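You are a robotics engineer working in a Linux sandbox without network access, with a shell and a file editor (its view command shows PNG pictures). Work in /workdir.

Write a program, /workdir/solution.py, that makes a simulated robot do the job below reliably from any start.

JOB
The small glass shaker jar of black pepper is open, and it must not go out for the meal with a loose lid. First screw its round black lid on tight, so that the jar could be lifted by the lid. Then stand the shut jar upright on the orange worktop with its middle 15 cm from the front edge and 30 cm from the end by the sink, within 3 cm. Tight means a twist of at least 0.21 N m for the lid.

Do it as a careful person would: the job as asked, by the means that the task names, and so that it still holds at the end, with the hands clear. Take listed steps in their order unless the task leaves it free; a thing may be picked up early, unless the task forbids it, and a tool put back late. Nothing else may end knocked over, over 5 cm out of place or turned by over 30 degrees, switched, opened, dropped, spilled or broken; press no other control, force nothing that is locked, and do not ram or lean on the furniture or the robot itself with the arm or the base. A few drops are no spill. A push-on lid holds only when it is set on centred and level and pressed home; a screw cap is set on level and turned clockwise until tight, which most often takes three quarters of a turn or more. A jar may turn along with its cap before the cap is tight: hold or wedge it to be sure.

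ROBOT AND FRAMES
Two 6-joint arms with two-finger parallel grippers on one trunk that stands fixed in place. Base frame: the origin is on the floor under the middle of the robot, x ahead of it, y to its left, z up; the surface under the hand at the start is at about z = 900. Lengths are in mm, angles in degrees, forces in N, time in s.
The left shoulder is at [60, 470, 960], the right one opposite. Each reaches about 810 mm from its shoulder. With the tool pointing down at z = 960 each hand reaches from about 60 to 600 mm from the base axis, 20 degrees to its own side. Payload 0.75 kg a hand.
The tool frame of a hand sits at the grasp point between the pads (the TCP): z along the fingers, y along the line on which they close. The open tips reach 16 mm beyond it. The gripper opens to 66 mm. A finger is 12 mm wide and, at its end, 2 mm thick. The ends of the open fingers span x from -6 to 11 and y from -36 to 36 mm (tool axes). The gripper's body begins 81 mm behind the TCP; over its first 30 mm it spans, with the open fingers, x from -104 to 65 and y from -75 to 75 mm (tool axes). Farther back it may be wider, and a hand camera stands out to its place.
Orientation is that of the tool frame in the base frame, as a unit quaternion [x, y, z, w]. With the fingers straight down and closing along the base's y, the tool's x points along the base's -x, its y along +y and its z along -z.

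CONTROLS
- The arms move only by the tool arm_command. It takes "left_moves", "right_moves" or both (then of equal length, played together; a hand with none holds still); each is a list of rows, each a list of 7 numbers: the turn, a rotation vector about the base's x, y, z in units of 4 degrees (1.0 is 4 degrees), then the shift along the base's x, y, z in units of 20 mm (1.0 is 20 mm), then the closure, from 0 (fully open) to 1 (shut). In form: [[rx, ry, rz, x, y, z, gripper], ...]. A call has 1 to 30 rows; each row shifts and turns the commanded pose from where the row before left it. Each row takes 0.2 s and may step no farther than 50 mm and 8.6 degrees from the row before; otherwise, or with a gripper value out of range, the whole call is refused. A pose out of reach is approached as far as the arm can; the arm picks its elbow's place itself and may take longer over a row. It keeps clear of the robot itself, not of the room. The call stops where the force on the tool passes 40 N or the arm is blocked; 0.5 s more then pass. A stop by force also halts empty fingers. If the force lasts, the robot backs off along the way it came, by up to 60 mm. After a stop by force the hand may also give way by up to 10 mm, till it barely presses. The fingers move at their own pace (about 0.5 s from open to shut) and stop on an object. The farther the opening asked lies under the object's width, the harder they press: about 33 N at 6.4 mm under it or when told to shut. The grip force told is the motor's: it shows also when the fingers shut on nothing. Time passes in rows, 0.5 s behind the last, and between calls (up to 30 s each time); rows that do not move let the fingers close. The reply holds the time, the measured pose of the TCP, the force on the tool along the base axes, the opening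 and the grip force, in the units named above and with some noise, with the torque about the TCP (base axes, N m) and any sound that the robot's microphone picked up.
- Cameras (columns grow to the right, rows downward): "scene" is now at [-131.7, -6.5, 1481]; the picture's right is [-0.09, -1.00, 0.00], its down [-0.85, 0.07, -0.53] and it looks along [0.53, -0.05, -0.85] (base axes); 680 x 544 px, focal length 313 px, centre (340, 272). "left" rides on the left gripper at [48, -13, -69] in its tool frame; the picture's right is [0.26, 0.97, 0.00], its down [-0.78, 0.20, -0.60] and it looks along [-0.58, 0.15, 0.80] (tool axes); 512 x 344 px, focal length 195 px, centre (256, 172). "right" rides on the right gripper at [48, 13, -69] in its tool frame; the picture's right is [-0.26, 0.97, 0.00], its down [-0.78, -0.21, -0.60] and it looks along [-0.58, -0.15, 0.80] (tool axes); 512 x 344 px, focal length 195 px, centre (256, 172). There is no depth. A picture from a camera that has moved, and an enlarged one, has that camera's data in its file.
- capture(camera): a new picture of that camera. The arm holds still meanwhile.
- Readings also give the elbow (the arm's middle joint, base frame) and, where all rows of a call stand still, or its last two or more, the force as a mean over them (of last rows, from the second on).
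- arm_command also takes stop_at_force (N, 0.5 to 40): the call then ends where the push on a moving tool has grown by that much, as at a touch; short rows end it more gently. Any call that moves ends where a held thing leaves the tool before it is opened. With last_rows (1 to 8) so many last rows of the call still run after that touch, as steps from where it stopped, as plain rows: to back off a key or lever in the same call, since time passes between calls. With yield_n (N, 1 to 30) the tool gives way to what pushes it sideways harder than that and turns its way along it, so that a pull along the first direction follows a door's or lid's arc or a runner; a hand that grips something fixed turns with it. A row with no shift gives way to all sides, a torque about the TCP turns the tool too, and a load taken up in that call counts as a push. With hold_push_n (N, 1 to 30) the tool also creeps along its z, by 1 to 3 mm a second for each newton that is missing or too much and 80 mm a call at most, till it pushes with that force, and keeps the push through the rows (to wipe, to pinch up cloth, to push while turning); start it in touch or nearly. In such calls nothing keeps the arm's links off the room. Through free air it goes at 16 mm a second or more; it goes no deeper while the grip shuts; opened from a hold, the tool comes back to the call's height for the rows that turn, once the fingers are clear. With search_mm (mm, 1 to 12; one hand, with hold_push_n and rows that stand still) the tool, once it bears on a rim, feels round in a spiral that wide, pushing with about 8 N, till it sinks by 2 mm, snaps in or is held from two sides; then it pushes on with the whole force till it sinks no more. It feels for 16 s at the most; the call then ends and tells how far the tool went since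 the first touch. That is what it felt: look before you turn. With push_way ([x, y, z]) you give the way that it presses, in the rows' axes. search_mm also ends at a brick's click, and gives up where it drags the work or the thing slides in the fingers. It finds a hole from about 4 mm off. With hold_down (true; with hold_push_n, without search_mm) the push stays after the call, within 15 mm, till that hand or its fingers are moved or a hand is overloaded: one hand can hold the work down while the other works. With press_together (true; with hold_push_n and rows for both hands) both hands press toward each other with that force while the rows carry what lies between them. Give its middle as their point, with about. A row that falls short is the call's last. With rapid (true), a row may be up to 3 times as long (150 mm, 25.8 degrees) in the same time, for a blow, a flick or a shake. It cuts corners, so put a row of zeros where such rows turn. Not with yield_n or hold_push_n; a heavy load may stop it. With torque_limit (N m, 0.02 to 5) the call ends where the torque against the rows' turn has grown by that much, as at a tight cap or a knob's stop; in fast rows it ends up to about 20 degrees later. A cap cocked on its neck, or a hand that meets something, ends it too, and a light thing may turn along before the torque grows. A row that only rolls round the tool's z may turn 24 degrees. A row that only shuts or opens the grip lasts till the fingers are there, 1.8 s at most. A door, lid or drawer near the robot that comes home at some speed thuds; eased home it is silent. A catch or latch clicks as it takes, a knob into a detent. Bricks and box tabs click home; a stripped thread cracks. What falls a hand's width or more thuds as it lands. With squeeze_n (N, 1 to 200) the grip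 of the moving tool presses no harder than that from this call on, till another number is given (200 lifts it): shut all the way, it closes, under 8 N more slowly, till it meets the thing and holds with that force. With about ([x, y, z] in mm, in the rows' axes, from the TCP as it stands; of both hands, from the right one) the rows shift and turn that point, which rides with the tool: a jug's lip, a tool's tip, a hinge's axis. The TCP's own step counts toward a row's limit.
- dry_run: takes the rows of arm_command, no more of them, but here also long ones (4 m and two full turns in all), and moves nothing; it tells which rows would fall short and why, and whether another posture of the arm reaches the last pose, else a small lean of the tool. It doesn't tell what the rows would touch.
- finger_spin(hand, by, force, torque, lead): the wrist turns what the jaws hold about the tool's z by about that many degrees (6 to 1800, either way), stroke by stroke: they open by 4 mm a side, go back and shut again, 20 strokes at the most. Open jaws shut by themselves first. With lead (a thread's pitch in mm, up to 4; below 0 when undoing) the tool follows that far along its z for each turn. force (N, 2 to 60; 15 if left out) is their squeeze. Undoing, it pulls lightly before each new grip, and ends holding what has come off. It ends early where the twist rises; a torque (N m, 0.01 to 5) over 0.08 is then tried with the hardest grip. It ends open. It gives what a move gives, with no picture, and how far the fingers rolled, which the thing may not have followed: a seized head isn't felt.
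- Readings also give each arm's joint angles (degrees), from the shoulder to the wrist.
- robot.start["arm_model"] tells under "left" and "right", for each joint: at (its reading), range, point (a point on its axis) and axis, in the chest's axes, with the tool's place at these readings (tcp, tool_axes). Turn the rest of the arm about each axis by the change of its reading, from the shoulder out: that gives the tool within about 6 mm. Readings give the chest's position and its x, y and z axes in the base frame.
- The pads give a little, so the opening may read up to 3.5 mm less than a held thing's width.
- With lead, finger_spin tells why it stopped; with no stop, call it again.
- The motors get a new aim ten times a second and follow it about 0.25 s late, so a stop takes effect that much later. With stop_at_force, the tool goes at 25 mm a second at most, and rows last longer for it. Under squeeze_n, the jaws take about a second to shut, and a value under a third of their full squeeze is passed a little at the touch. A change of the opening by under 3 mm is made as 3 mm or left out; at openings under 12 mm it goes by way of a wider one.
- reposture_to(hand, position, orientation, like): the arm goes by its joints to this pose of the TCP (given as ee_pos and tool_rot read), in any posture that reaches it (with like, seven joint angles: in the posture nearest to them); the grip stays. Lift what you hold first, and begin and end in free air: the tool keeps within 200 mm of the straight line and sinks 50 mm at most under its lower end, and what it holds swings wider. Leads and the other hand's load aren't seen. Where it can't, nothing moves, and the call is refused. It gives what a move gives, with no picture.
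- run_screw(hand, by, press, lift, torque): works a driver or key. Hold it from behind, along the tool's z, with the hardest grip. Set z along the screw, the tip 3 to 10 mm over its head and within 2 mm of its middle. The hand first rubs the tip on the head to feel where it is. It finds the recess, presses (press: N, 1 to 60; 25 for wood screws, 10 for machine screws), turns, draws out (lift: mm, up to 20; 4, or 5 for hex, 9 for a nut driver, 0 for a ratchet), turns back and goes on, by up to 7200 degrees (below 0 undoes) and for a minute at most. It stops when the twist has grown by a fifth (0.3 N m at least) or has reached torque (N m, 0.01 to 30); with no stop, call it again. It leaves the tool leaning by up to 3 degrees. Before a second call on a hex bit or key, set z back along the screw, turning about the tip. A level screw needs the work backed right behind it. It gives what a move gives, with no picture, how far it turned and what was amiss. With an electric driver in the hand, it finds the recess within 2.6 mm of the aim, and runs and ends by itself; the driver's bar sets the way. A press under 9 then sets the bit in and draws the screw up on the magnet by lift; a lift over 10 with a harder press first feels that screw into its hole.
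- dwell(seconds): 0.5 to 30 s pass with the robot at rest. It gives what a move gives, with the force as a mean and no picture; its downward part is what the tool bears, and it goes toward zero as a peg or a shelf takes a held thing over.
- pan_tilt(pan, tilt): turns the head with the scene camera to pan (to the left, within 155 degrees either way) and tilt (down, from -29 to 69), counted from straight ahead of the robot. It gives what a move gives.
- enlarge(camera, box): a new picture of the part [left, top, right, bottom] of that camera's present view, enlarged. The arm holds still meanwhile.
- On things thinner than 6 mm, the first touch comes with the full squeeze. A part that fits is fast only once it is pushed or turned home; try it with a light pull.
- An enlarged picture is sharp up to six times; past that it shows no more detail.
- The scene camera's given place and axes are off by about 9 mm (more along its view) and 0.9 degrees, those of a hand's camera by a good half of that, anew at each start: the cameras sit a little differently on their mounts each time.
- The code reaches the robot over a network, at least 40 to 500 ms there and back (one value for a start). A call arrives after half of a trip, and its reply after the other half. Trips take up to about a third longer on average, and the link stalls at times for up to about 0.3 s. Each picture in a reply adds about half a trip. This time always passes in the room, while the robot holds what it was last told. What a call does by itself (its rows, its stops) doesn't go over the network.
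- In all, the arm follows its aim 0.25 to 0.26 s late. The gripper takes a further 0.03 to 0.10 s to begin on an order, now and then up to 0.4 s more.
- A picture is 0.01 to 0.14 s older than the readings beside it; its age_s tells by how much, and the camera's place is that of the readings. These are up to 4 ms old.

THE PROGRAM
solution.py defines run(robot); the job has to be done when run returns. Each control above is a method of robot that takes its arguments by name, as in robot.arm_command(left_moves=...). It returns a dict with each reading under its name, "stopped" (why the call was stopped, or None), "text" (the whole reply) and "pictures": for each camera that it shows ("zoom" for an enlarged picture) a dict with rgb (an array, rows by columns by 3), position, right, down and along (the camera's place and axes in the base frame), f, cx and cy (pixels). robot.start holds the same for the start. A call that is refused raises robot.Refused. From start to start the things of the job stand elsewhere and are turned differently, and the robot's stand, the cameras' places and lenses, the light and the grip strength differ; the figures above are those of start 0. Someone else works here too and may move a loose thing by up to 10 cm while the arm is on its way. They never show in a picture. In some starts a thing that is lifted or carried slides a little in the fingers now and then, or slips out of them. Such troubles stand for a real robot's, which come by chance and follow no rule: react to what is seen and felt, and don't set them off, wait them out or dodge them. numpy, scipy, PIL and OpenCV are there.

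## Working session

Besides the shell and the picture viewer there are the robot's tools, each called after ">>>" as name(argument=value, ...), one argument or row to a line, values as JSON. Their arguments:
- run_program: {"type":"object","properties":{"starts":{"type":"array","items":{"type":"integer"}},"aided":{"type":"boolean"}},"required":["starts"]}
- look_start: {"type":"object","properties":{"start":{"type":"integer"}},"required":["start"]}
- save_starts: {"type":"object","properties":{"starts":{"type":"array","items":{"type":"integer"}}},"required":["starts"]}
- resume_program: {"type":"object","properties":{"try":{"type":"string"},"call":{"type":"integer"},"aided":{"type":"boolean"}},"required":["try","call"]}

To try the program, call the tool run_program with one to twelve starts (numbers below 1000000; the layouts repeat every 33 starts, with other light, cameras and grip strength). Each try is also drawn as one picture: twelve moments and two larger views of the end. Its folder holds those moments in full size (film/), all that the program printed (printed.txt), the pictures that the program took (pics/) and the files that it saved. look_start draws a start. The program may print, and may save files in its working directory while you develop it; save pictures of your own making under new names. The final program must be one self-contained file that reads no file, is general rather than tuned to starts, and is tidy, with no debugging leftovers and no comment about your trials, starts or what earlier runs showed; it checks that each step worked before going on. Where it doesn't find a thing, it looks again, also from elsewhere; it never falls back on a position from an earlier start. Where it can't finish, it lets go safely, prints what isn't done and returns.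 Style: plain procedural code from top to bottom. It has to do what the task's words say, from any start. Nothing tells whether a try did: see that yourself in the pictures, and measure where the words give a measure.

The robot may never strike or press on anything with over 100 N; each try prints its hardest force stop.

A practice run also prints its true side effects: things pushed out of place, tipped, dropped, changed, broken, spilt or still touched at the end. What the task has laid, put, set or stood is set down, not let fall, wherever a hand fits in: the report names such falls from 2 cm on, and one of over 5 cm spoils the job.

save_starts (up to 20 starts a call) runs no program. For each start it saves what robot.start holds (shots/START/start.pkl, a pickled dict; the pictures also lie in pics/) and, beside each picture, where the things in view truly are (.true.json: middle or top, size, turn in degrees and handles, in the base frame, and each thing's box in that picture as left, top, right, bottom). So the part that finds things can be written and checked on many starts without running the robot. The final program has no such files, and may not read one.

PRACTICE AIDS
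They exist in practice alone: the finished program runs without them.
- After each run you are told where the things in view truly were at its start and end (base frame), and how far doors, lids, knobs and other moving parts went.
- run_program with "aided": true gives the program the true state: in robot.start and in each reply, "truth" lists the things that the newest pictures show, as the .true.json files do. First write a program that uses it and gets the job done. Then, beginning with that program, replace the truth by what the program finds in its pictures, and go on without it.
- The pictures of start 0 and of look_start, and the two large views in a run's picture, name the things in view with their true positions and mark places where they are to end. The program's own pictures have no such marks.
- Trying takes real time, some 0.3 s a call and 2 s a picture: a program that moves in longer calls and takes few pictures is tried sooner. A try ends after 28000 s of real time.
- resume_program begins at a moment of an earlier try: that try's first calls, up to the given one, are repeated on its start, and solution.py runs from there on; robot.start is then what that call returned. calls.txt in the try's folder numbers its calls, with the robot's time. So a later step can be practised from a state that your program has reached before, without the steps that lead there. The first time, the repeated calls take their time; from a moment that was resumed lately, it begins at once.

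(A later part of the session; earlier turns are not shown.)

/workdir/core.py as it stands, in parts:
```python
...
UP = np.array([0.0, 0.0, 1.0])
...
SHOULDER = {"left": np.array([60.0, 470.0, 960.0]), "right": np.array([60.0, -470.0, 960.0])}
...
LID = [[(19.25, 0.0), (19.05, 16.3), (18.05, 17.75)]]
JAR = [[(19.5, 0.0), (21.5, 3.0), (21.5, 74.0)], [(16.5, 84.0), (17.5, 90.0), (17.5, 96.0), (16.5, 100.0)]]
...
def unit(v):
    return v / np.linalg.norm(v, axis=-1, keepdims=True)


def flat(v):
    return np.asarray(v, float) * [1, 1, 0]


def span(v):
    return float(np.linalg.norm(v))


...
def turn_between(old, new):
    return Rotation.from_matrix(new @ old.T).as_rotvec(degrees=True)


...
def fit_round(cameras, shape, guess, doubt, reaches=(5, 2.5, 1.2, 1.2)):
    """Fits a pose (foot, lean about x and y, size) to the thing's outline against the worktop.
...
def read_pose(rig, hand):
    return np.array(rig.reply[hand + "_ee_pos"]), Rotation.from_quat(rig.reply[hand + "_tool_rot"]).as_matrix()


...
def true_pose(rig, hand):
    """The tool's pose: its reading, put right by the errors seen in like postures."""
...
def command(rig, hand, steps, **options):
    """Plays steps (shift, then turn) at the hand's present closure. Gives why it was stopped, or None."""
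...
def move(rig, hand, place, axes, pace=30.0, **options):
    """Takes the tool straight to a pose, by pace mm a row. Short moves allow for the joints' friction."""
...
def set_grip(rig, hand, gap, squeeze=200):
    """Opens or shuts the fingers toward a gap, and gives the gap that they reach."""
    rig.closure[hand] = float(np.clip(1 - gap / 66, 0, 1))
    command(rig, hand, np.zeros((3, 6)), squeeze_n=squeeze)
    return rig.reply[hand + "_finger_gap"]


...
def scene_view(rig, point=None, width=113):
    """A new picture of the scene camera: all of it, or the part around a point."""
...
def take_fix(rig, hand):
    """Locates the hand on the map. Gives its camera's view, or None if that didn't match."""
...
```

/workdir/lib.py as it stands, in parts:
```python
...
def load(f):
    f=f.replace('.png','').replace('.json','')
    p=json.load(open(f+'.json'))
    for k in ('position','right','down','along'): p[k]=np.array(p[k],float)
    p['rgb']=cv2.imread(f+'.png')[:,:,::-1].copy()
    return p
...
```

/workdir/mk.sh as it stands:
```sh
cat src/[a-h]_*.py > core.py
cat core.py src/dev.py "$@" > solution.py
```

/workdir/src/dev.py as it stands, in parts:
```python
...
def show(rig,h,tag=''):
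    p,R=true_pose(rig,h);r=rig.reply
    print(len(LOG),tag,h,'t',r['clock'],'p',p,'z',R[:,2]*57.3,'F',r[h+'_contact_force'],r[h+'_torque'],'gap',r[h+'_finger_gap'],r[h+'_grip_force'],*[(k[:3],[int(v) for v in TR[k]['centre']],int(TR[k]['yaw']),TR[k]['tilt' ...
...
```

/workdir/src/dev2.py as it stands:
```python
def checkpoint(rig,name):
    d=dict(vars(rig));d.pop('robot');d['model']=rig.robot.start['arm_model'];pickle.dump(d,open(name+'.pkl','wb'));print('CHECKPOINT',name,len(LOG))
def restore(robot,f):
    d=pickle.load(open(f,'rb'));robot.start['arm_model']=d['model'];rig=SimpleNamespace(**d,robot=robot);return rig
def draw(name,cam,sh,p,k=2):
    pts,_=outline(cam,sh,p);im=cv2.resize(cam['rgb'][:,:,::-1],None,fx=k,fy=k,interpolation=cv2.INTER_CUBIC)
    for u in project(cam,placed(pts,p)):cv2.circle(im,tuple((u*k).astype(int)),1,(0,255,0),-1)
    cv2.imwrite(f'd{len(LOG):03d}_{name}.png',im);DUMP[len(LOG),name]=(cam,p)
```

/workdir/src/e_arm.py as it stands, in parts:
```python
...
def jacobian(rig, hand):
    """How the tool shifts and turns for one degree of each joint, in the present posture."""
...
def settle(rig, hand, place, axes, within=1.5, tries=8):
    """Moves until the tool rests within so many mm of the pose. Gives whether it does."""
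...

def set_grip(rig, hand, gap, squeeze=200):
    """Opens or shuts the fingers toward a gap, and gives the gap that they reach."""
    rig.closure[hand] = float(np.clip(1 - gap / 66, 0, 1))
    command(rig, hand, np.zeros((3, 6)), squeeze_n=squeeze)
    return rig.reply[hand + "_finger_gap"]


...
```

```bash
cd /workdir; python3 - <<'E'
import pickle
L,D=pickle.load(open('runs/010_start21/log.pkl','rb'))
for i,(n,k,r) in enumerate(L):
    t={t['name']:t for t in r.get('truth',[])}
    if 'lid' in t and 'spice jar' in t and n=='enlarge':print(i,n,[(t[a]['centre'],t[a]['yaw'],t[a]['tilt'],t[a]['foot_top_z']) for a in('lid','spice jar')], L[i-1][2].get('left_contact_force'),L[i-1][2].get('right_contact_force'),L[i-1][2].get('right_ee_pos'))
E
cat > e7.py <<'E'
def look(rig,tag):
    h='left';v=take_fix(rig,h);t,Rt=true_pose(rig,h);z=scene_view(rig,rig.jar+90*UP)
    p,q=fit_round([z],LID,[*(t+Rt@rig.off),0,0,1],[1,1,.3,2,2,1e-4]);show(rig,h,tag);print('   lid-mouth',p[:3]-rig.M,t+Rt@rig.off-rig.M,p[3:],q,v and len(v['points']))
    draw(tag,z,LID,p,1)
def main(robot):
    global JOINT_PLAY
    rig=restore(robot,'/workdir/runs/008_start21/above.pkl');h='left';R=rig.R;J0=JOINT_PLAY.copy()
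    set_grip(rig,h,0,200)
    for k,d in((1,[0,0,3]),(1,[2,-2,3]),(.6,[-2,0,3]),(.6,[0,2,4]),(.6,[0,0,2])):
        JOINT_PLAY=J0*k;P=rig.M+d-R@rig.off;print(k,d)
        for i in range(7):
            move(rig,h,P,R);t,Rt=true_pose(rig,h);print(' ',t+Rt@rig.off-rig.M-d,turn_between(R,Rt))
    look(rig,'hover')
    move(rig,h,rig.M-9*UP-R@rig.off,R,1.5);look(rig,'down')
E
sh mk.sh src/dev2.py e7.py
```

```text
3 enlarge [([353.0, 160.0, 1003.0], -136.0, 17, [987.0, 1019.0]), ([350.0, 159.0, 950.0], 62.0, 0, [900.0, 1000.0])] None None None
6 enlarge [([351.0, 160.0, 1003.0], -176.0, 17, [987.0, 1019.0]), ([349.0, 160.0, 950.0], 62.0, 0, [900.0, 1000.0])] [-5.8, 4.9, -3.7] [0.0, 2.1, 0.5] [345.1, 159.2, 966.3]
8 enlarge [([350.0, 159.0, 1004.0], 144.0, 17, [988.0, 1020.0]), ([348.0, 160.0, 950.0], 62.0, 0, [900.0, 1000.0])] [-11.6, 8.5, -8.1] [1.1, 1.9, 0.3] [344.7, 159.4, 966.3]
10 enlarge [([348.0, 158.0, 1004.0], 104.0, 16, [988.0, 1020.0]), ([348.0, 160.0, 950.0], 62.0, 0, [900.0, 1000.0])] [-13.7, 9.3, -7.1] [-0.2, 1.7, -0.4] [344.7, 159.3, 966.3]
12 enlarge [([348.0, 158.0, 1004.0], 64.0, 15, [989.0, 1020.0]), ([349.0, 160.0, 950.0], 62.0, 0, [900.0, 1000.0])] [-6.2, 2.9, -1.1] [0.5, 1.6, 0.0] [345.5, 159.0, 966.3]
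14 enlarge [([348.0, 160.0, 1004.0], 24.0, 16, [988.0, 1021.0]), ([350.0, 159.0, 950.0], 62.0, 0, [900.0, 1000.0])] [-10.5, 8.0, -4.7] [0.3, 0.9, 0.1] [345.8, 158.7, 966.1]
17 enlarge [([350.0, 160.0, 998.0], 26.0, 0, [988.0, 1007.0]), ([350.0, 159.0, 950.0], 62.0, 0, [900.0, 1000.0])] [7.5, -8.5, 3.5] [-0.5, 0.4, -0.3] [345.9, 158.6, 966.1]
20 enlarge [([350.0, 160.0, 998.0], 5.0, 1, [988.0, 1007.0]), ([350.0, 159.0, 950.0], 62.0, 1, [900.0, 1001.0])] [0.4, -2.4, 0.1] [0.2, 1.5, -0.4] [346.3, 158.8, 966.5]
22 enlarge [([350.0, 160.0, 997.0], -15.0, 1, [988.0, 1007.0]), ([350.0, 159.0, 950.0], 62.0, 1, [900.0, 1001.0])] [11.8, -12.1, 8.8] [0.1, 1.2, -0.4] [346.4, 158.7, 966.4]
24 enlarge [([351.0, 160.0, 997.0], -35.0, 2, [987.0, 1007.0]), ([351.0, 158.0, 951.0], 62.0, 2, [899.0, 1002.0])] [4.0, -5.0, 3.4] [0.1, 1.5, 0.2] [347.0, 158.3, 966.7]
26 enlarge [([351.0, 161.0, 997.0], -55.0, 4, [987.0, 1008.0]), ([351.0, 158.0, 951.0], 61.0, 4, [899.0, 1003.0])] [-3.0, 3.0, 0.0] [0.9, 1.1, 0.4] [347.2, 158.3, 967.0]
28 enlarge [([351.0, 162.0, 998.0], -75.0, 5, [986.0, 1009.0]), ([351.0, 158.0, 951.0], 61.0, 5, [899.0, 1004.0])] [-7.5, 6.6, -2.3] [0.1, 1.7, 0.7] [347.6, 158.2, 967.1]
30 enlarge [([351.0, 162.0, 998.0], -95.0, 7, [987.0, 1009.0]), ([351.0, 157.0, 952.0], 61.0, 7, [899.0, 1005.0])] [-12.2, 11.6, -4.8] [0.9, 1.2, 2.0] [347.3, 158.4, 967.5]
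32 enlarge [([352.0, 163.0, 998.0], -115.0, 9, [985.0, 1011.0]), ([351.0, 156.0, 953.0], 61.0, 9, [899.0, 1006.0])] [-10.1, 10.4, -3.4] [1.7, 0.1, 1.4] [347.6, 158.2, 968.0]
34 enlarge [([353.0, 164.0, 998.0], -136.0, 11, [984.0, 1012.0]), ([351.0, 155.0, 953.0], 61.0, 11, [899.0, 1008.0])] [-12.9, 14.3, -4.9] [2.0, -0.6, 1.8] [347.9, 158.1, 968.2]
36 enlarge [([353.0, 165.0, 998.0], -157.0, 14, [982.0, 1013.0]), ([351.0, 154.0, 954.0], 60.0, 14, [899.0, 1009.0])] [-12.4, 14.8, -5.0] [1.1, 0.4, 2.0] [348.2, 158.1, 968.5]
38 enlarge [([354.0, 165.0, 997.0], -176.0, 14, [982.0, 1012.0]), ([351.0, 154.0, 953.0], 60.0, 14, [899.0, 1008.0])] [-12.1, 14.8, -4.7] [0.0, -0.7, 1.5] [348.1, 158.0, 968.5]
40 enlarge [([353.0, 164.0, 997.0], 163.0, 13, [984.0, 1011.0]), ([349.0, 155.0, 953.0], 60.0, 12, [899.0, 1007.0])] [-12.0, 11.9, -2.4] [-0.1, 0.7, 0.5] [346.6, 158.9, 968.6]
42 enlarge [([351.0, 162.0, 998.0], 142.0, 9, [986.0, 1010.0]), ([347.0, 157.0, 953.0], 62.0, 9, [900.0, 1006.0])] [-12.3, 11.5, -3.5] [-1.2, 1.9, 0.9] [344.8, 159.6, 968.8]
44 enlarge [([350.0, 160.0, 998.0], 122.0, 7, [986.0, 1010.0]), ([347.0, 156.0, 954.0], 58.0, 7, [901.0, 1006.0])] [-11.0, 6.9, -7.4] [-0.7, 0.6, 0.2] [344.4, 159.7, 969.0]
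46 enlarge [([348.0, 158.0, 998.0], 102.0, 8, [986.0, 1011.0]), ([346.0, 152.0, 954.0], 48.0, 8, [901.0, 1008.0])] [-2.8, 0.3, -2.2] [-5.2, -4.4, 0.1] [342.8, 160.3, 968.8]
```

>>> resume_program(
  try="008_start21",
  call=62,
  aided=true,
)

```text
start 21: the program ran to its end; ended at 133 s after 43 calls; force stops 0; side effects: spice jar is still touched; spice jar/cap is still touched; picture: runs/011_start21/film.png
truly, at the start (base frame, mm): spice jar middle [349.0, 158.0, 950.0], turned 63.0 degrees; right end of the worktop top [660.0, 30.0, 900.0], turned -90.0 degrees; lid middle [297.0, 50.0, 909.0], turned -90.0 degrees; top right unit drawer middle [493.0, -50.0, 780.0], slid to 0.0 (shut 0.0, open 475.0); fork middle [620.0, -35.0, 911.0], turned -2.0 degrees; spoon middle [620.0, -85.0, 909.0], turned 3.0 degrees; steel cup middle [609.0, 491.0, 916.0], turned -90.0 degrees; mixing bowl middle [660.0, 120.0, 950.0], turned -90.0 degrees; wooden spoon middle [665.0, 305.0, 908.0], turned 10.0 degrees; olive bowl middle [590.0, 560.0, 920.0], turned -90.0 degrees
truly, at the end (base frame, mm): spice jar middle [349.0, 160.0, 950.0], turned 62.0 degrees; right end of the worktop top [660.0, 30.0, 900.0], turned -90.0 degrees; lid middle [351.0, 158.0, 1010.0], turned -135.0 degrees; mixing bowl middle [660.0, 120.0, 950.0], turned -90.0 degrees; top right unit drawer middle [493.0, -50.0, 780.0], slid to 0.0 (shut 0.0, open 475.0); fork middle [620.0, -35.0, 911.0], turned -2.0 degrees; wooden spoon middle [665.0, 305.0, 908.0], turned 10.0 degrees; spoon middle [620.0, -85.0, 909.0], turned 3.0 degrees; second right unit drawer middle [493.0, -50.0, 636.0], slid to 0.0 (shut 0.0, open 475.0); steel cup middle [609.0, 491.0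, 916.0], turned -90.0 degrees
truly, parts that move: top right unit drawer slides from 0 (shut) to 475 (open) mm: 0 at the start, 0 to 0 on the way, 0 at the end; second right unit drawer slides from 0 (shut) to 475 (open) mm: 0 at the start, 0 to 0 on the way, 0 at the end
1 [0, 0, 3]
  [1.01 0.83 0.36] [ 0.4  -0.05  0.01]
  [-0.01 -0.78 -2.04] [ 0.03  0.12 -0.03]
  [-0.98  0.06 -1.29] [ 0.1   0.36 -0.01]
  [ 1.14 -1.22  0.1 ] [-0.26 -0.28 -0.02]
  [-0.68  0.8  -0.13] [0.25 0.16 0.  ]
  [-0.32  0.54 -0.39] [ 0.15  0.02 -0.01]
  [ 0.42 -0.65  0.02] [-0.05 -0.13 -0.12]
1 [2, -2, 3]
  [-0.97  0.09  4.07] [-0.4  -0.2   0.26]
  [-0.21 -0.55  0.24] [ 0.03  0.12 -0.21]
  [ 0.71  0.63 -1.65] [ 0.2 -0.2  0.1]
  [-0.86 -0.5  -1.49] [-0.21  0.2  -0.23]
  [-0.06  0.47  1.19] [0.04 0.01 0.13]
  [0.37 0.17 0.89] [ 0.06 -0.11  0.13]
  [-0.62 -1.55  0.19] [-0.3   0.07 -0.47]
0.6 [-2, 0, 3]
  [ 1.56 -1.03 -2.88] [-0.11  0.21 -0.04]
  [ 0.96  1.45 -2.83] [0.37 0.06 0.18]
  [-1.88  0.57 -1.28] [0.53 0.3  0.2 ]
  [-0.74 -0.56 -0.13] [-0.1   0.09 -0.38]
  [ 0.45 -0.8   0.3 ] [-0.17 -0.15 -0.25]
  [0.44 0.91 0.49] [0.   0.1  0.58]
  [ 0.5  -0.15  1.11] [-0.08 -0.03  0.22]
0.6 [0, 2, 4]
  [-0.37 -1.02  0.01] [-0.04 -0.13 -0.26]
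  [-0.77  1.44  0.1 ] [ 0.26  0.16 -0.1 ]
  [0.03 0.85 0.6 ] [0.03 0.12 0.12]
  [ 1.16 -0.96  1.29] [-0.47 -0.31  0.1 ]
  [ 1.26 -1.19  1.21] [-0.21 -0.5  -0.13]
  [-1.32  0.59 -0.17] [ 0.16  0.03 -0.12]
  [-1.62  0.93 -0.22] [-0.14  0.45  0.25]
0.6 [0, 0, 2]
  [0.03 1.19 3.03] [-0.04 -0.13 -0.  ]
  [ 0.56 -0.31  1.74] [-0.25 -0.28 -0.13]
  [ 0.76 -0.57  0.13] [-0.15 -0.26 -0.15]
  [-0.39 -0.09 -0.08] [ 0.06 -0.11 -0.14]
  [-0.78 -0.43 -0.22] [-0.1   0.09  0.19]
  [-1.32  0.79 -0.13] [0.22 0.26 0.21]
  [1.5  0.17 1.07] [-0.   -0.35 -0.27]
39 hover left t 125.5 p [ 349.82  164.65 1023.9 ] z [  0.31   0.08 -57.3 ] F [-5.6, 5.9, -2.0] [0.22, 0.12, -0.03] gap 37.3 32.9 ('spi', [349, 160, 950], 62, 0) ('lid', [352, 159, 1012], -135, 0)
   lid-mouth [2.05 0.26 3.19] [1.67 0.01 3.18] [2.17 0.23 1.  ] [np.float64(0.5444444444444444)] 169
43 down left t 131.1 p [ 348.85  163.97 1021.24] z [  0.94  -1.06 -57.28] F [7.3, -7.6, 21.6] [0.67, 0.29, -0.06] gap 37.3 32.1 ('spi', [349, 160, 950], 62, 0) ('lid', [351, 158, 1010], -135, 2)
   lid-mouth [ 1.24 -0.86  0.55] [ 0.93 -1.08  0.52] [-1.81 -1.41  1.  ] [np.float64(0.5333333333333333)] 177
..........
```

```bash
cd /workdir; cat > e7.py <<'E'
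def main(robot):
    rig=restore(robot,'/workdir/runs/008_start21/above.pkl');h='left';R=rig.R
    command(rig,h,[[0,0,10,0,0,0]])
    p0,R0=read_pose(rig,h);c=np.zeros(3);r=unit(flat(p0-SHOULDER[h]));B=np.array([r,np.cross(UP,r),UP])
    def st(d,n=1,**k):
        nonlocal c
        d=np.array(d,float);command(rig,h,[[*(d@B/n),0,0,0]]*n,**k);c=c+d;p,Rt=read_pose(rig,h)
        print(c,B@(p-p0),np.array(rig.reply['left_joint angles'])[[0,1,3,4,5]],B@rig.reply['left_contact_force'])
    for i in range(3):st([0,0,0])
    for d in([0,.5,0],[0,-.5,0],[.7,0,0],[-.7,0,0]):
        for i in range(8):st(d)
    for i in range(3):st([0,0,0],10)
E
sh mk.sh src/dev2.py e7.py
```

```text
(no output)
```

>>> resume_program(
  try="008_start21",
  call=62,
)

```text
start 21: the program ran to its end; ended at 132 s after 39 calls; force stops 0; side effects: spice jar is still touched; spice jar/cap is still touched; picture: runs/012_start21/film.png
truly, at the start (base frame, mm): spice jar middle [349.0, 158.0, 950.0], turned 63.0 degrees; right end of the worktop top [660.0, 30.0, 900.0], turned -90.0 degrees; lid middle [297.0, 50.0, 909.0], turned -90.0 degrees; top right unit drawer middle [493.0, -50.0, 780.0], slid to 0.0 (shut 0.0, open 475.0); fork middle [620.0, -35.0, 911.0], turned -2.0 degrees; spoon middle [620.0, -85.0, 909.0], turned 3.0 degrees; steel cup middle [609.0, 491.0, 916.0], turned -90.0 degrees; mixing bowl middle [660.0, 120.0, 950.0], turned -90.0 degrees; wooden spoon middle [665.0, 305.0, 908.0], turned 10.0 degrees; olive bowl middle [590.0, 560.0, 920.0], turned -90.0 degrees
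truly, at the end (base frame, mm): spice jar middle [350.0, 160.0, 950.0], turned 62.0 degrees; right end of the worktop top [660.0, 30.0, 900.0], turned -90.0 degrees; lid middle [352.0, 160.0, 1015.0], turned -135.0 degrees; mixing bowl middle [660.0, 120.0, 950.0], turned -90.0 degrees; top right unit drawer middle [493.0, -50.0, 780.0], slid to 0.0 (shut 0.0, open 475.0); fork middle [620.0, -35.0, 911.0], turned -2.0 degrees; wooden spoon middle [665.0, 305.0, 908.0], turned 10.0 degrees; spoon middle [620.0, -85.0, 909.0], turned 3.0 degrees; second right unit drawer middle [493.0, -50.0, 636.0], slid to 0.0 (shut 0.0, open 475.0); steel cup middle [609.0, 491.0, 916.0], turned -90.0 degrees
truly, parts that move: top right unit drawer slides from 0 (shut) to 475 (open) mm: 0 at the start, 0 to 0 on the way, 0 at the end; second right unit drawer slides from 0 (shut) to 475 (open) mm: 0 at the start, 0 to 0 on the way, 0 at the end
.88 1.09 1.4 ] [44.8 12.8 78.5  4.1 89.9] [-11.61  -1.88  -5.5 ]
[0.  2.5 0. ] [0.86 1.66 1.6 ] [44.8 12.8 78.4  4.1 89.9] [-6.76 -0.94 -1.4 ]
[0. 3. 0.] [0.92 2.15 1.6 ] [44.7 12.8 78.4  4.1 89.9] [-6.88 -1.65 -2.4 ]
[0.  3.5 0. ] [0.97 2.79 1.5 ] [44.6 12.9 78.4  4.1 89.9] [-8.53 -0.92 -3.6 ]
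[0. 4. 0.] [1.02 3.43 1.6 ] [44.5 12.9 78.4  4.1 90. ] [-8.7  -2.13 -3.  ]
[0.  3.5 0. ] [1.16 3.29 1.8 ] [44.5 12.9 78.3  4.1 90. ] [-9.61 -0.47 -3.1 ]
[0. 3. 0.] [1.3 3.3 1.9] [44.5 12.9 78.3  4.1 90. ] [-8.61 -0.71 -3.7 ]
[0.  2.5 0. ] [1.3 3.3 1.9] [44.5 12.9 78.3  4.1 90. ] [-5.86 -0.27 -1.9 ]
[0. 2. 0.] [1.38 3.23 2.  ] [44.5 12.9 78.3  4.1 90. ] [-11.97   0.52  -3.5 ]
[0.  1.5 0. ] [1.45 3.16 2.1 ] [44.5 12.9 78.2  4.1 90. ] [-10.42   0.57  -4.9 ]
[0. 1. 0.] [1.6  2.88 2.  ] [44.6 12.9 78.2  4.1 90. ] [-7.23  0.32 -2.2 ]
[0.  0.5 0. ] [1.62 2.32 2.  ] [44.7 12.9 78.2  4.1 90. ] [-6.3   0.14 -2.8 ]
[0. 0. 0.] [1.62 2.18 2.1 ] [44.7 12.9 78.2  4.1 90. ] [-5.97  0.93 -2.3 ]
[0.7 0.  0. ] [1.84 2.11 2.  ] [44.7 12.9 78.2  4.1 90. ] [-6.03  0.57 -1.5 ]
[1.4 0.  0. ] [1.91 2.05 2.  ] [44.7 13.  78.2  4.1 90. ] [-12.18   0.44  -4.8 ]
[2.1 0.  0. ] [2.01 1.27 2.4 ] [44.8 13.  78.1  4.1 90. ] [-17.14   0.41  -7.7 ]
[2.8 0.  0. ] [2.78 1.37 2.4 ] [44.8 13.2 77.8  4.1 90.1] [-16.83  -0.28  -8.7 ]
[3.5 0.  0. ] [3.  1.3 2.4] [44.8 13.2 77.7  4.1 90.2] [-13.71  -0.32  -4.8 ]
[4.2 0.  0. ] [4.49 1.14 1.7 ] [44.8 13.5 77.5  4.1 90.2] [-17.26  -0.02  -8.  ]
[4.9 0.  0. ] [4.63 1.15 1.8 ] [44.8 13.5 77.4  4.1 90.2] [-15.79   0.25  -7.6 ]
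[5.6 0.  0. ] [5.42 0.82 1.5 ] [44.9 13.7 77.2  4.1 90.2] [-17.96  -0.46  -7.5 ]
[4.9 0.  0. ] [5.56 0.82 1.7 ] [44.9 13.7 77.1  4.1 90.3] [-14.86   0.21  -7.7 ]
[4.2 0.  0. ] [5.7  0.83 1.8 ] [44.9 13.8 77.1  4.1 90.3] [-4.76  0.48 -1.5 ]
[3.5 0.  0. ] [5.78 0.76 1.7 ] [44.9 13.8 77.1  4.1 90.3] [-5.09 -0.03 -2.  ]
[2.8 0.  0. ] [5.7  0.83 1.7 ] [44.9 13.8 77.1  4.1 90.3] [5.11 1.66 4.3 ]
[2.1 0.  0. ] [4.92 1.01 1.1 ] [44.9 13.8 77.2  4.1 90.3] [9.37 1.24 5.9 ]
[1.4 0.  0. ] [4.64 1.01 0.  ] [44.9 13.8 77.4  4.1 90.3] [11.03  0.09  7.1 ]
[0.7 0.  0. ] [ 4.14  0.92 -0.7 ] [44.9 13.8 77.5  4.1 90.3] [11.35 -0.89  6.4 ]
[-0.  0.  0.] [ 3.36  1.1  -1.9 ] [44.9 13.8 77.8  4.1 90.2] [14.06  0.69  6.1 ]
[-0.  0.  0.] [ 3.01  1.02 -2.2 ] [44.9 13.7 77.9  4.1 90.2] [10.31  0.63  4.5 ]
[-0.  0.  0.] [ 2.88  0.59 -2.6 ] [44.9 13.7 78.   4.1 90.2] [7.13 0.59 3.  ]
[-0.  0.  0.] [ 2.81  0.52 -2.7 ] [44.9 13.7 78.   4.1 90.2] [6.44 0.   2.8 ]
..........
```

```bash
cd /workdir; head -14 runs/012_start21/printed.txt
```

```text
[0. 0. 0.] [0.07 0.07 0.5 ] [45.  12.8 78.8  4.1 89.8] [-13.78  -0.54  -7.9 ]
[0. 0. 0.] [0.28 0.01 0.6 ] [45.  12.8 78.7  4.1 89.8] [-12.94  -0.37  -6.5 ]
[0. 0. 0.] [0.42 0.01 0.8 ] [45.  12.8 78.7  4.1 89.9] [-12.31  -0.13  -6.1 ]
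[0.  0.5 0. ] [0.57 0.02 0.9 ] [45.  12.8 78.6  4.1 89.9] [-15.46  -1.02  -7.8 ]
[0. 1. 0.] [0.77 0.1  1.1 ] [45.  12.8 78.6  4.1 89.9] [-13.32  -1.51  -5.9 ]
[0.  1.5 0. ] [0.9  0.53 1.3 ] [44.9 12.8 78.5  4.1 89.9] [-10.83  -2.06  -5.7 ]
[0. 2. 0.] [0.88 1.09 1.4 ] [44.8 12.8 78.5  4.1 89.9] [-11.61  -1.88  -5.5 ]
[0.  2.5 0. ] [0.86 1.66 1.6 ] [44.8 12.8 78.4  4.1 89.9] [-6.76 -0.94 -1.4 ]
[0. 3. 0.] [0.92 2.15 1.6 ] [44.7 12.8 78.4  4.1 89.9] [-6.88 -1.65 -2.4 ]
[0.  3.5 0. ] [0.97 2.79 1.5 ] [44.6 12.9 78.4  4.1 89.9] [-8.53 -0.92 -3.6 ]
[0. 4. 0.] [1.02 3.43 1.6 ] [44.5 12.9 78.4  4.1 90. ] [-8.7  -2.13 -3.  ]
[0.  3.5 0. ] [1.16 3.29 1.8 ] [44.5 12.9 78.3  4.1 90. ] [-9.61 -0.47 -3.1 ]
[0. 3. 0.] [1.3 3.3 1.9] [44.5 12.9 78.3  4.1 90. ] [-8.61 -0.71 -3.7 ]
[0.  2.5 0. ] [1.3 3.3 1.9] [44.5 12.9 78.3  4.1 90. ] [-5.86 -0.27 -1.9 ]
```

```bash
cd /workdir; python3 - <<'E'
import pickle,numpy as np
from scipy.spatial.transform import Rotation as R
np.set_printoptions(precision=1,suppress=True,linewidth=200)
L,D=pickle.load(open('runs/010_start21/log.pkl','rb'))
for i,(n,k,r) in enumerate(L):
    if n=='arm_command':print(i,r['left_joint angles'],r['left_ee_pos'],R.from_quat(r['left_tool_rot']).as_matrix()[:2,2]*57.3,r['left_contact_force'],r['left_torque'],r['left_finger_gap'],r['right_torque'],r['right_finger_gap'])
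E
```

```text
0 [44.9, 12.1, 0.0, 82.6, 4.0, 84.8, 66.4] [349.1, 162.5, 1016.7] [-2.4 -3.2] [8.5, -7.7, 9.2] [0.3, 0.22, 0.01] 37.5 [-0.11, -0.01, 0.16] 40.7
4 [44.9, 12.1, 0.0, 82.7, 4.0, 84.7, 66.4] [349.0, 162.5, 1016.8] [-2.4 -3.2] [-2.9, 2.3, -1.5] [-0.13, -0.36, 0.07] 37.3 [-0.03, -0.01, 0.04] 40.7
5 [44.7, 12.1, 0.0, 82.6, 4.5, 85.0, 26.6] [348.2, 162.3, 1016.9] [-2.9 -3.5] [-5.8, 4.9, -3.7] [-0.1, -0.23, 0.02] 37.3 [-0.03, -0.02, -0.09] 40.5
7 [44.6, 12.1, 0.0, 82.5, 5.2, 85.3, -13.5] [346.7, 162.0, 1017.9] [-3.5 -3.8] [-11.6, 8.5, -8.1] [-0.25, -0.37, 0.08] 37.3 [-0.06, -0.03, -0.06] 40.5
9 [44.4, 12.2, 0.0, 82.3, 5.9, 85.5, -54.3] [346.2, 161.3, 1018.4] [-4.2 -4.2] [-13.7, 9.3, -7.1] [-0.24, -0.31, 0.06] 37.3 [-0.04, 0.02, -0.01] 40.5
11 [44.1, 12.2, 0.0, 82.2, 6.5, 85.7, -94.6] [346.1, 161.6, 1018.8] [-4.6 -4.6] [-6.2, 2.9, -1.1] [-0.2, -0.08, 0.05] 37.3 [-0.02, 0.01, 0.05] 40.5
13 [43.8, 12.3, 0.0, 82.1, 7.0, 86.0, -134.9] [346.4, 162.3, 1018.9] [-5.2 -4.8] [-10.5, 8.0, -4.7] [-0.16, -0.24, 0.05] 37.3 [0.01, 0.02, 0.04] 40.5
15 [43.6, 12.3, 0.0, 82.0, 7.0, 86.2, -135.2] [346.6, 163.1, 1019.2] [-5.2 -4.7] [-12.7, 10.4, -7.5] [-0.28, -0.2, 0.06] 56.4 [0.02, 0.01, -0.1] 40.5
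16 [43.1, 13.7, 0.0, 81.1, 8.0, 86.8, 163.9] [349.5, 161.3, 1014.1] [-6.7 -4.6] [7.5, -8.5, 3.5] [0.13, 0.15, -0.05] 56.4 [0.03, 0.06, 0.0] 40.5
18 [43.2, 13.7, 0.0, 81.2, 8.0, 86.8, 164.1] [349.0, 161.0, 1014.3] [-6.7 -4.8] [-0.8, -0.8, 1.0] [-0.12, -0.25, 0.04] 38.4 [-0.02, 0.02, -0.08] 40.5
19 [43.0, 13.7, 0.0, 81.2, 8.3, 86.8, 144.5] [349.0, 161.0, 1014.3] [-6.9 -5. ] [0.4, -2.4, 0.1] [-0.09, -0.15, 0.08] 38.4 [-0.09, -0.01, -0.01] 40.5
21 [42.8, 13.7, 0.0, 81.3, 8.9, 86.8, 124.1] [348.7, 161.1, 1014.0] [-7.2 -5.3] [11.8, -12.1, 8.8] [0.49, 0.3, 0.01] 38.4 [0.05, 0.05, -0.09] 40.5
23 [42.4, 13.6, 0.0, 81.4, 9.4, 86.8, 103.7] [348.9, 161.6, 1014.2] [-7.6 -5.6] [4.0, -5.0, 3.4] [0.12, -0.06, 0.05] 38.4 [-0.11, -0.01, 0.01] 40.5
25 [42.2, 13.6, 0.0, 81.4, 9.8, 87.0, 83.7] [348.8, 162.6, 1014.6] [-7.9 -5.9] [-3.0, 3.0, 0.0] [-0.14, -0.28, 0.13] 38.4 [-0.1, -0.01, -0.1] 40.5
27 [42.0, 13.6, 0.0, 81.4, 10.0, 87.3, 63.4] [349.1, 163.6, 1014.6] [-8.3 -5.9] [-7.5, 6.6, -2.3] [-0.11, -0.44, 0.14] 38.4 [-0.23, 0.01, -0.12] 40.5
29 [41.7, 13.7, 0.0, 81.3, 10.3, 87.7, 43.5] [349.0, 164.9, 1014.9] [-8.8 -5.9] [-12.2, 11.6, -4.8] [0.0, -0.45, 0.13] 38.4 [-0.3, 0.01, -0.23] 40.2
31 [41.3, 13.7, 0.0, 81.2, 10.6, 87.9, 23.3] [350.1, 166.1, 1015.2] [-9.  -6.1] [-10.1, 10.4, -3.4] [-0.1, -0.37, 0.17] 38.4 [-0.26, 0.06, -0.16] 40.2
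33 [41.0, 14.1, 0.0, 80.8, 10.8, 88.6, 3.2] [350.9, 167.6, 1015.3] [-9.5 -6. ] [-12.9, 14.3, -4.9] [-0.08, -0.49, 0.23] 38.4 [-0.21, 0.19, -0.15] 40.2
35 [40.7, 14.2, 0.0, 80.6, 11.0, 88.8, -17.1] [352.1, 168.8, 1015.4] [-9.7 -6. ] [-12.4, 14.8, -5.0] [0.15, -0.87, 0.23] 38.2 [-0.12, 0.37, -0.24] 40.2
37 [40.5, 14.5, 0.0, 80.1, 11.2, 89.4, -36.7] [352.9, 168.7, 1016.2] [-10.2  -6.1] [-12.1, 14.8, -4.7] [-0.15, -0.85, 0.38] 38.0 [-0.11, 0.5, -0.31] 40.2
39 [40.5, 14.6, 0.0, 79.8, 11.5, 89.6, -57.1] [352.8, 168.0, 1016.6] [-10.4  -6.1] [-12.0, 11.9, -2.4] [-0.06, -1.12, 0.33] 38.0 [-0.01, 0.58, -0.33] 40.2
41 [40.5, 15.0, 0.0, 79.3, 12.1, 90.2, -77.3] [351.4, 165.6, 1017.0] [-11.2  -6.3] [-12.3, 11.5, -3.5] [-0.28, -0.9, 0.32] 38.0 [0.01, 0.53, -0.29] 40.2
43 [40.5, 15.5, 0.0, 78.6, 12.6, 90.7, -96.7] [351.0, 164.0, 1017.5] [-11.7  -6.5] [-11.0, 6.9, -7.4] [-0.22, -0.72, 0.47] 38.0 [0.1, 0.45, -0.39] 39.8
45 [40.6, 15.5, 0.0, 78.6, 13.4, 90.7, -116.4] [349.6, 161.4, 1018.1] [-12.1  -7. ] [-2.8, 0.3, -2.2] [-0.12, -0.35, 0.63] 38.0 [0.29, 0.38, -0.36] 38.4
```

```bash
cd /workdir; python3 - <<'E'
s=open('src/e_arm.py').read()
new='''def nudge(rig, hand, shift):
    """A fine shift of a tool that points down, made by waist, shoulder and wrist alone, each of which has its own way."""
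    moves = jacobian(rig, hand)
    needed = np.zeros(7)
    needed[[0, 1, 5]] = np.linalg.solve(moves[:3, [0, 1, 5]], shift)
    needed[1] *= abs(shift[2]) > 0
    drive = np.where(abs(needed) > 0.04, np.sign(needed), rig.drive[hand])
    needed += 0.6 * JOINT_PLAY * (drive - rig.drive[hand])
    rig.drive[hand] = drive
    return command(rig, hand, [moves @ needed])


def set_grip('''
s=s.replace('def set_grip(',new);open('src/e_arm.py','w').write(s)
E
cat > e7.py <<'E'
def look(rig,tag):
    h='left';v=take_fix(rig,h);t,Rt=true_pose(rig,h);z=scene_view(rig,rig.jar+90*UP)
    p,q=fit_round([z,v],LID,[*(t+Rt@rig.off),0,0,1],[1,1,.3,2,2,1e-4]);show(rig,h,tag);print('   lid-mouth',p[:3]-rig.M,t+Rt@rig.off-rig.M,p[3:],np.array(q),v and len(v['points']))
    draw(tag,z,LID,p,1)
def main(robot):
    rig=restore(robot,'/workdir/runs/008_start21/above.pkl');h='left';R=rig.R
    set_grip(rig,h,0,200)
    def foot():
        t,Rt=true_pose(rig,h);return t+Rt@rig.off-rig.M
    for d in([0,0,0],[.8,0,0],[-.8,0,0],[0,.8,0],[0,-.8,0],[-1.6,0,0],[0,1.6,0]):
        settle(rig,h,rig.M+30*UP-R@rig.off,R,2)
        z=scene_view(rig,rig.jar+90*UP);p,q=fit_round([z],JAR[1:],[*rig.jar,0,0,1],[2,2,.01,.01,.01,1e-4],(2.5,1.2,1.2));draw('neck',z,JAR[1:],p,1)
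        print('neck',p[:2]-rig.M[:2],q,'right',read_pose(rig,'right')[0])
        settle(rig,h,rig.M+d+8*UP-R@rig.off,R,1.5);take_fix(rig,h);lag=0;cross=None;tr=[]
        for i in range(40):
            e=foot()-d
            down=0 if 0<e[2]<3 and span(flat(e))>.45 else 1.8
            nudge(rig,h,-0.7*flat(e)*(e[2]>0)-down*UP);n=foot()-d;tr.append(n)
            lag=max(lag+down-(e[2]-n[2]),0)*(n[2]<1.5)
            if cross is None and n[2]<.6:cross=n+d
            if lag>4:break
        print(d,i,'cross',cross,'end',foot(),rig.reply['left_contact_force']);DUMP[tuple(d)]=np.array(tr)
        look(rig,'try')
        for i in range(6):
            nudge(rig,h,4*UP)
            if foot()[2]>3:break
E
sh mk.sh src/dev2.py e7.py
```

```text
(no output)
```

>>> resume_program(
  try="008_start21",
  call=62,
  aided=true,
)

```text
start 21: the program ran to its end; ended at 306 s after 214 calls; force stops 0; side effects: spice jar is still touched; spice jar/cap is still touched; picture: runs/013_start21/film.png
truly, at the start (base frame, mm): spice jar middle [349.0, 158.0, 950.0], turned 63.0 degrees; right end of the worktop top [660.0, 30.0, 900.0], turned -90.0 degrees; lid middle [297.0, 50.0, 909.0], turned -90.0 degrees; top right unit drawer middle [493.0, -50.0, 780.0], slid to 0.0 (shut 0.0, open 475.0); fork middle [620.0, -35.0, 911.0], turned -2.0 degrees; spoon middle [620.0, -85.0, 909.0], turned 3.0 degrees; steel cup middle [609.0, 491.0, 916.0], turned -90.0 degrees; mixing bowl middle [660.0, 120.0, 950.0], turned -90.0 degrees; wooden spoon middle [665.0, 305.0, 908.0], turned 10.0 degrees; olive bowl middle [590.0, 560.0, 920.0], turned -90.0 degrees
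truly, at the end (base frame, mm): spice jar middle [349.0, 159.0, 950.0], turned 62.0 degrees; right end of the worktop top [660.0, 30.0, 900.0], turned -90.0 degrees; lid middle [353.0, 158.0, 1016.0], turned -136.0 degrees; mixing bowl middle [660.0, 120.0, 950.0], turned -90.0 degrees; top right unit drawer middle [493.0, -50.0, 780.0], slid to 0.0 (shut 0.0, open 475.0); fork middle [620.0, -35.0, 911.0], turned -2.0 degrees; wooden spoon middle [665.0, 305.0, 908.0], turned 10.0 degrees; spoon middle [620.0, -85.0, 909.0], turned 3.0 degrees; second right unit drawer middle [493.0, -50.0, 636.0], slid to 0.0 (shut 0.0, open 475.0); steel cup middle [609.0, 491.0, 916.0], turned -90.0 degrees
truly, parts that move: top right unit drawer slides from 0 (shut) to 475 (open) mm: 0 at the start, 0 to 0 on the way, 0 at the end; second right unit drawer slides from 0 (shut) to 475 (open) mm: 0 at the start, 0 to 0 on the way, 0 at the end
left t 144.9 p [ 348.39  164.73 1010.4 ] z [ -2.36   2.79 -57.18] F [-9.3, 10.1, -1.2] [-0.3, -0.32, 0.03] gap 37.3 32.4 ('spi', [350, 160, 950], 62, 0) ('lid', [350, 160, 998], -135, 3)
   lid-mouth [ -0.56   1.26 -10.43] [ -0.72   1.08 -10.29] [4.24 2.35 1.  ] [0.53 0.46] 190
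neck [0.71 0.02] [np.float64(0.32222222222222224)] right [346.8 158.6 965.9]
[-0.8, 0, 0] 20 cross [-0.03 -0.06  0.49] end [ -1.56  -0.12 -11.03] [-4.6, 4.3, 4.2]
94 try left t 181.6 p [ 347.12  163.79 1009.73] z [ -1.62   2.   -57.24] F [-4.9, 3.7, 4.8] [-0.16, -0.5, 0.03] gap 37.3 32.2 ('spi', [348, 160, 950], 63, 2) ('lid', [349, 159, 998], -136, 2)
   lid-mouth [ -1.2    0.18 -11.19] [ -1.73  -0.15 -10.98] [3.23 1.05 1.  ] [0.51 0.43] 184
neck [-0.46 -0.38] [np.float64(0.35555555555555557)] right [345.7 159.2 965.9]
[0, 0.8, 0] 10 cross [0.33 0.72 0.49] end [0.03 0.98 0.41] [-8.1, 9.2, 0.3]
121 try left t 209.5 p [ 348.41  165.67 1021.13] z [ -1.25   0.92 -57.28] F [-8.4, 8.0, 0.2] [-0.39, -0.25, 0.0] gap 37.3 32.8 ('spi', [349, 160, 950], 63, 1) ('lid', [350, 160, 1009], -135, 1)
   lid-mouth [-2.59  0.09  3.31] [-0.31  1.35  0.4 ] [-2.2  -1.55  1.  ] [0.58 0.53] 162
neck [-0.55 -0.14] [np.float64(0.32222222222222224)] right [345.4 159.3 965.8]
[0, -0.8, 0] 12 cross [-0.05 -0.54  0.54] end [-0.05 -0.64  0.44] [1.3, -1.9, 13.1]
147 try left t 236.2 p [ 348.35  163.67 1021.25] z [ -0.72   1.09 -57.29] F [1.5, -1.2, 12.5] [0.38, 0.27, -0.02] gap 37.3 31.8 ('spi', [349, 160, 950], 63, 1) ('lid', [350, 158, 1009], -135, 1)
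   lid-mouth [-0.07 -0.62  0.67] [-0.17 -0.59  0.53] [ 0.55 -1.06  1.  ] [0.59 0.58] 180
neck [-0.7  -0.06] [np.float64(0.3111111111111111)] right [345.5 159.2 965.7]
[-1.6, 0, 0] 20 cross [-2.1   0.71  0.54] end [ -1.5   -0.51 -10.75] [-8.5, 9.0, 0.2]
181 try left t 270.8 p [ 347.4   163.47 1009.69] z [ -1.48   2.02 -57.25] F [-8.6, 7.7, 1.0] [-0.47, -0.56, 0.06] gap 37.3 32.6 ('spi', [349, 160, 951], 63, 2) ('lid', [349, 158, 998], -136, 2)
   lid-mouth [-5.4  -2.4  -6.27] [ -1.4   -0.47 -11.02] [-1.68 -0.25  1.  ] [0.48 0.43] 182
neck [-0.14 -0.81] [np.float64(0.34444444444444444)] right [345.9 159.  965.9]
[0, 1.6, 0] 12 cross None end [-0.26  1.6   0.84] [-7.0, 7.2, 4.0]
209 try left t 299.6 p [ 348.22  166.05 1021.4 ] z [ -0.14   0.5  -57.3 ] F [-6.6, 6.8, 5.7] [-0.11, -0.22, -0.03] gap 37.3 32.3 ('spi', [349, 160, 950], 63, 1) ('lid', [350, 160, 1010], -136, 1)
   lid-mouth [0.37 2.   0.45] [-0.09  1.57  0.67] [ 3.37 -1.52  1.  ] [0.57 0.61] 176
..........
```

```bash
cd /workdir; head -8 runs/013_start21/printed.txt; python3 - <<'E'
import pickle,numpy as np
np.set_printoptions(precision=1,suppress=True,linewidth=200)
L,D=pickle.load(open('runs/013_start21/log.pkl','rb'))
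for k,v in D.items():
    if len(k)==3:print(k);print(v.T)
E
```

```text
neck [-0.1   0.49] [np.float64(0.37777777777777777)] right [346.4 158.5 966.2]
[0, 0, 0] 16 cross [ 0.1   1.2  -1.07] end [ -1.24   1.14 -10.2 ] [-4.6, 3.5, 4.8]
27 try left t 112.8 p [ 348.59  165.19 1010.59] z [ -2.9    2.38 -57.18] F [-0.2, 0.8, 6.7] [0.02, -0.07, 0.04] gap 37.3 32.5 ('spi', [350, 160, 950], 63, 0) ('lid', [350, 160, 998], -134, 4)
   lid-mouth [ -0.56   1.64 -10.44] [ -0.73   1.4  -10.11] [3.64 2.77 1.  ] [0.54 0.44] 188
neck [0.04 0.85] [np.float64(0.3111111111111111)] right [346.7 159.1 966. ]
[0.8, 0, 0] 13 cross [-0.25  0.39 -0.46] end [ -0.84   1.24 -10.28] [-10.4, 10.1, -0.8]
58 try left t 144.9 p [ 348.39  164.73 1010.4 ] z [ -2.36   2.79 -57.18] F [-9.3, 10.1, -1.2] [-0.3, -0.32, 0.03] gap 37.3 32.4 ('spi', [350, 160, 950], 62, 0) ('lid', [350, 160, 998], -135, 3)
   lid-mouth [ -0.56   1.26 -10.43] [ -0.72   1.08 -10.29] [4.24 2.35 1.  ] [0.53 0.46] 190
(0, 0, 0)
[[  0.    0.   -0.3  -0.2  -0.9  -0.1   1.1   0.8   0.1  -0.7  -1.2  -1.1  -1.2  -1.1  -1.3  -1.2  -1.2]
 [ -0.2  -0.2   0.2   0.2   1.    0.4  -0.7  -0.3   1.2   0.8   1.2   1.2   1.6   1.5   1.2   1.2   1.1]
 [  8.5   8.6   8.6   8.6   5.6   3.8   3.5   3.   -1.1  -1.6  -4.2  -4.7  -8.3  -8.4 -10.1 -10.1 -10.2]]
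(0.8, 0, 0)
[[  1.    0.6   0.4   0.2  -0.9  -1.1  -1.   -1.1  -1.5  -1.3  -1.6  -1.6  -1.7  -1.6]
 [ -0.7   0.2   0.6   0.3   0.6   0.4   0.2   0.1   0.5   0.4   0.4   1.4   1.3   1.2]
 [  8.9   7.6   6.6   4.    1.4  -0.5  -1.   -1.5  -4.3  -4.7  -7.5  -9.8 -10.2 -10.3]]
(-0.8, 0, 0)
[[  0.6   0.2  -0.9  -1.   -0.7   0.2  -0.7  -0.4   0.1   0.8   0.4  -0.1  -0.2  -0.2  -0.4  -0.4  -0.3  -0.6  -0.9  -0.9  -0.8]
 [  0.7   0.5   0.6   0.6  -0.2  -0.8   1.1   1.1   0.4  -0.1  -0.9   0.4   0.4   0.4   0.4   0.4   0.6   0.7  -0.1  -0.1  -0.1]
 [  8.9   8.3   7.5   7.3   6.4   6.1   2.7   1.9   1.7   0.5   0.4   0.   -0.1  -2.6  -4.3  -4.4  -7.9  -9.8 -11.  -11.  -11. ]]
(0, 0.8, 0)
[[-0.4 -0.2 -0.4 -0.3  0.3 -0.2 -0.   0.8  0.3  0.3  0. ]
 [-0.3 -0.3  0.6  0.2 -0.4  0.3  0.3 -0.7 -0.1  0.   0.2]
 [ 9.9  9.7  6.8  5.1  4.4  2.1  1.4  1.4  0.5  0.5  0.4]]
(0, -0.8, 0)
[[-0.2  0.4  0.2  0.4  0.3 -0.6 -0.5 -0.2  0.  -0.1 -0.1 -0.  -0. ]
 [-0.5 -0.4  1.3  0.9 -0.  -0.4 -0.4 -0.  -0.2  0.3  0.3  0.3  0.2]
 [10.1 10.1  7.5  5.7  5.5  2.5  2.5  2.7  2.5  0.7  0.5  0.5  0.4]]
(-1.6, 0, 0)
[[ -1.   -0.8  -0.5  -0.5   0.1   0.5  -0.1  -0.3  -0.5  -0.5  -0.4   1.2   0.1   0.1  -0.    0.   -0.1   0.    0.    0.    0.1]
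 [  0.7   1.1   0.6   0.6   0.1  -0.1   0.1   0.3   0.7   0.7   0.7  -1.   -0.2  -0.2  -0.2  -0.3  -0.3  -0.4  -0.4  -0.4  -0.5]
 [  8.5   8.4   8.6   8.3   8.3   5.6   4.1   2.9   0.5   0.3   0.   -0.1  -1.5  -1.6  -4.5  -7.5  -8.  -10.8 -10.8 -10.8 -10.7]]
(0, 1.6, 0)
[[-0.7 -1.1 -1.1 -0.3 -0.3  0.2  0.1 -0.1 -0.3 -0.4 -0.1  0.3 -0.3]
 [ 0.7  0.5 -0.2  0.8  0.8  0.3  0.1  0.3  0.4  0.5  0.2 -0.2 -0. ]
 [ 6.5  6.4  5.8  5.1  5.   4.8  2.7  1.2  1.1  1.   0.9  1.   0.8]]
```

```bash
cd /workdir; cat > e7.py <<'E'
def look(rig,tag):
    h='left';t,Rt=true_pose(rig,h);z=scene_view(rig,rig.jar+90*UP)
    print('  ',tag,t+Rt@rig.off-rig.M,Rt[:2,2]*57.3,rig.reply['left_contact_force'],[(TR[k]['centre'],TR[k]['tilt']) for k in('lid','spice jar')])
def main(robot):
    rig=restore(robot,'/workdir/runs/008_start21/above.pkl');h='left';R=rig.R
    set_grip(rig,h,0,200)
    def foot():
        t,Rt=true_pose(rig,h);return t+Rt@rig.off-rig.M
    for k,d in enumerate(([1.5,0,0],[-1.5,0,0],[0,1.5,0],[0,-1.5,0])*2):
        settle(rig,h,rig.M+d+12*UP-R@rig.off,R,1.5);take_fix(rig,h)
        settle(rig,h,rig.M+d+3*UP-R@rig.off,R,1.0)
        opt=dict(hold_push_n=1) if k>=4 else {}
        if opt:command(rig,h,np.zeros((3,6)),**opt)
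        else:move(rig,h,rig.M+d-6*UP-R@rig.off,R,2)
        look(rig,f'{k} touch')
        for n in range(2):
            if foot()[2]<-2:break
            s=np.linspace(0,1,25);a=np.minimum(s/.8,(1-s)/.2)*(0.9+.4*n)
            path=np.column_stack([a*np.cos(6*np.pi*s),a*np.sin(6*np.pi*s),0*s])-np.outer(s,read_pose(rig,h)[1][:,2])*48
            command(rig,h,np.diff(np.column_stack([0*path,path]),axis=0),about=[0,0,200],**opt) if 0 else None
            tilt=np.column_stack([a*np.cos(6*np.pi*s),a*np.sin(6*np.pi*s),0*s])
            command(rig,h,np.diff(np.column_stack([np.cross(np.radians(tilt),-200*UP),path]),axis=0),**opt)
            look(rig,'wiggle')
        t,Rt=true_pose(rig,h);move(rig,h,t+(8-foot()[2])*UP,Rt,5)
E
sh mk.sh src/dev2.py e7.py
```

```text
(no output)
```

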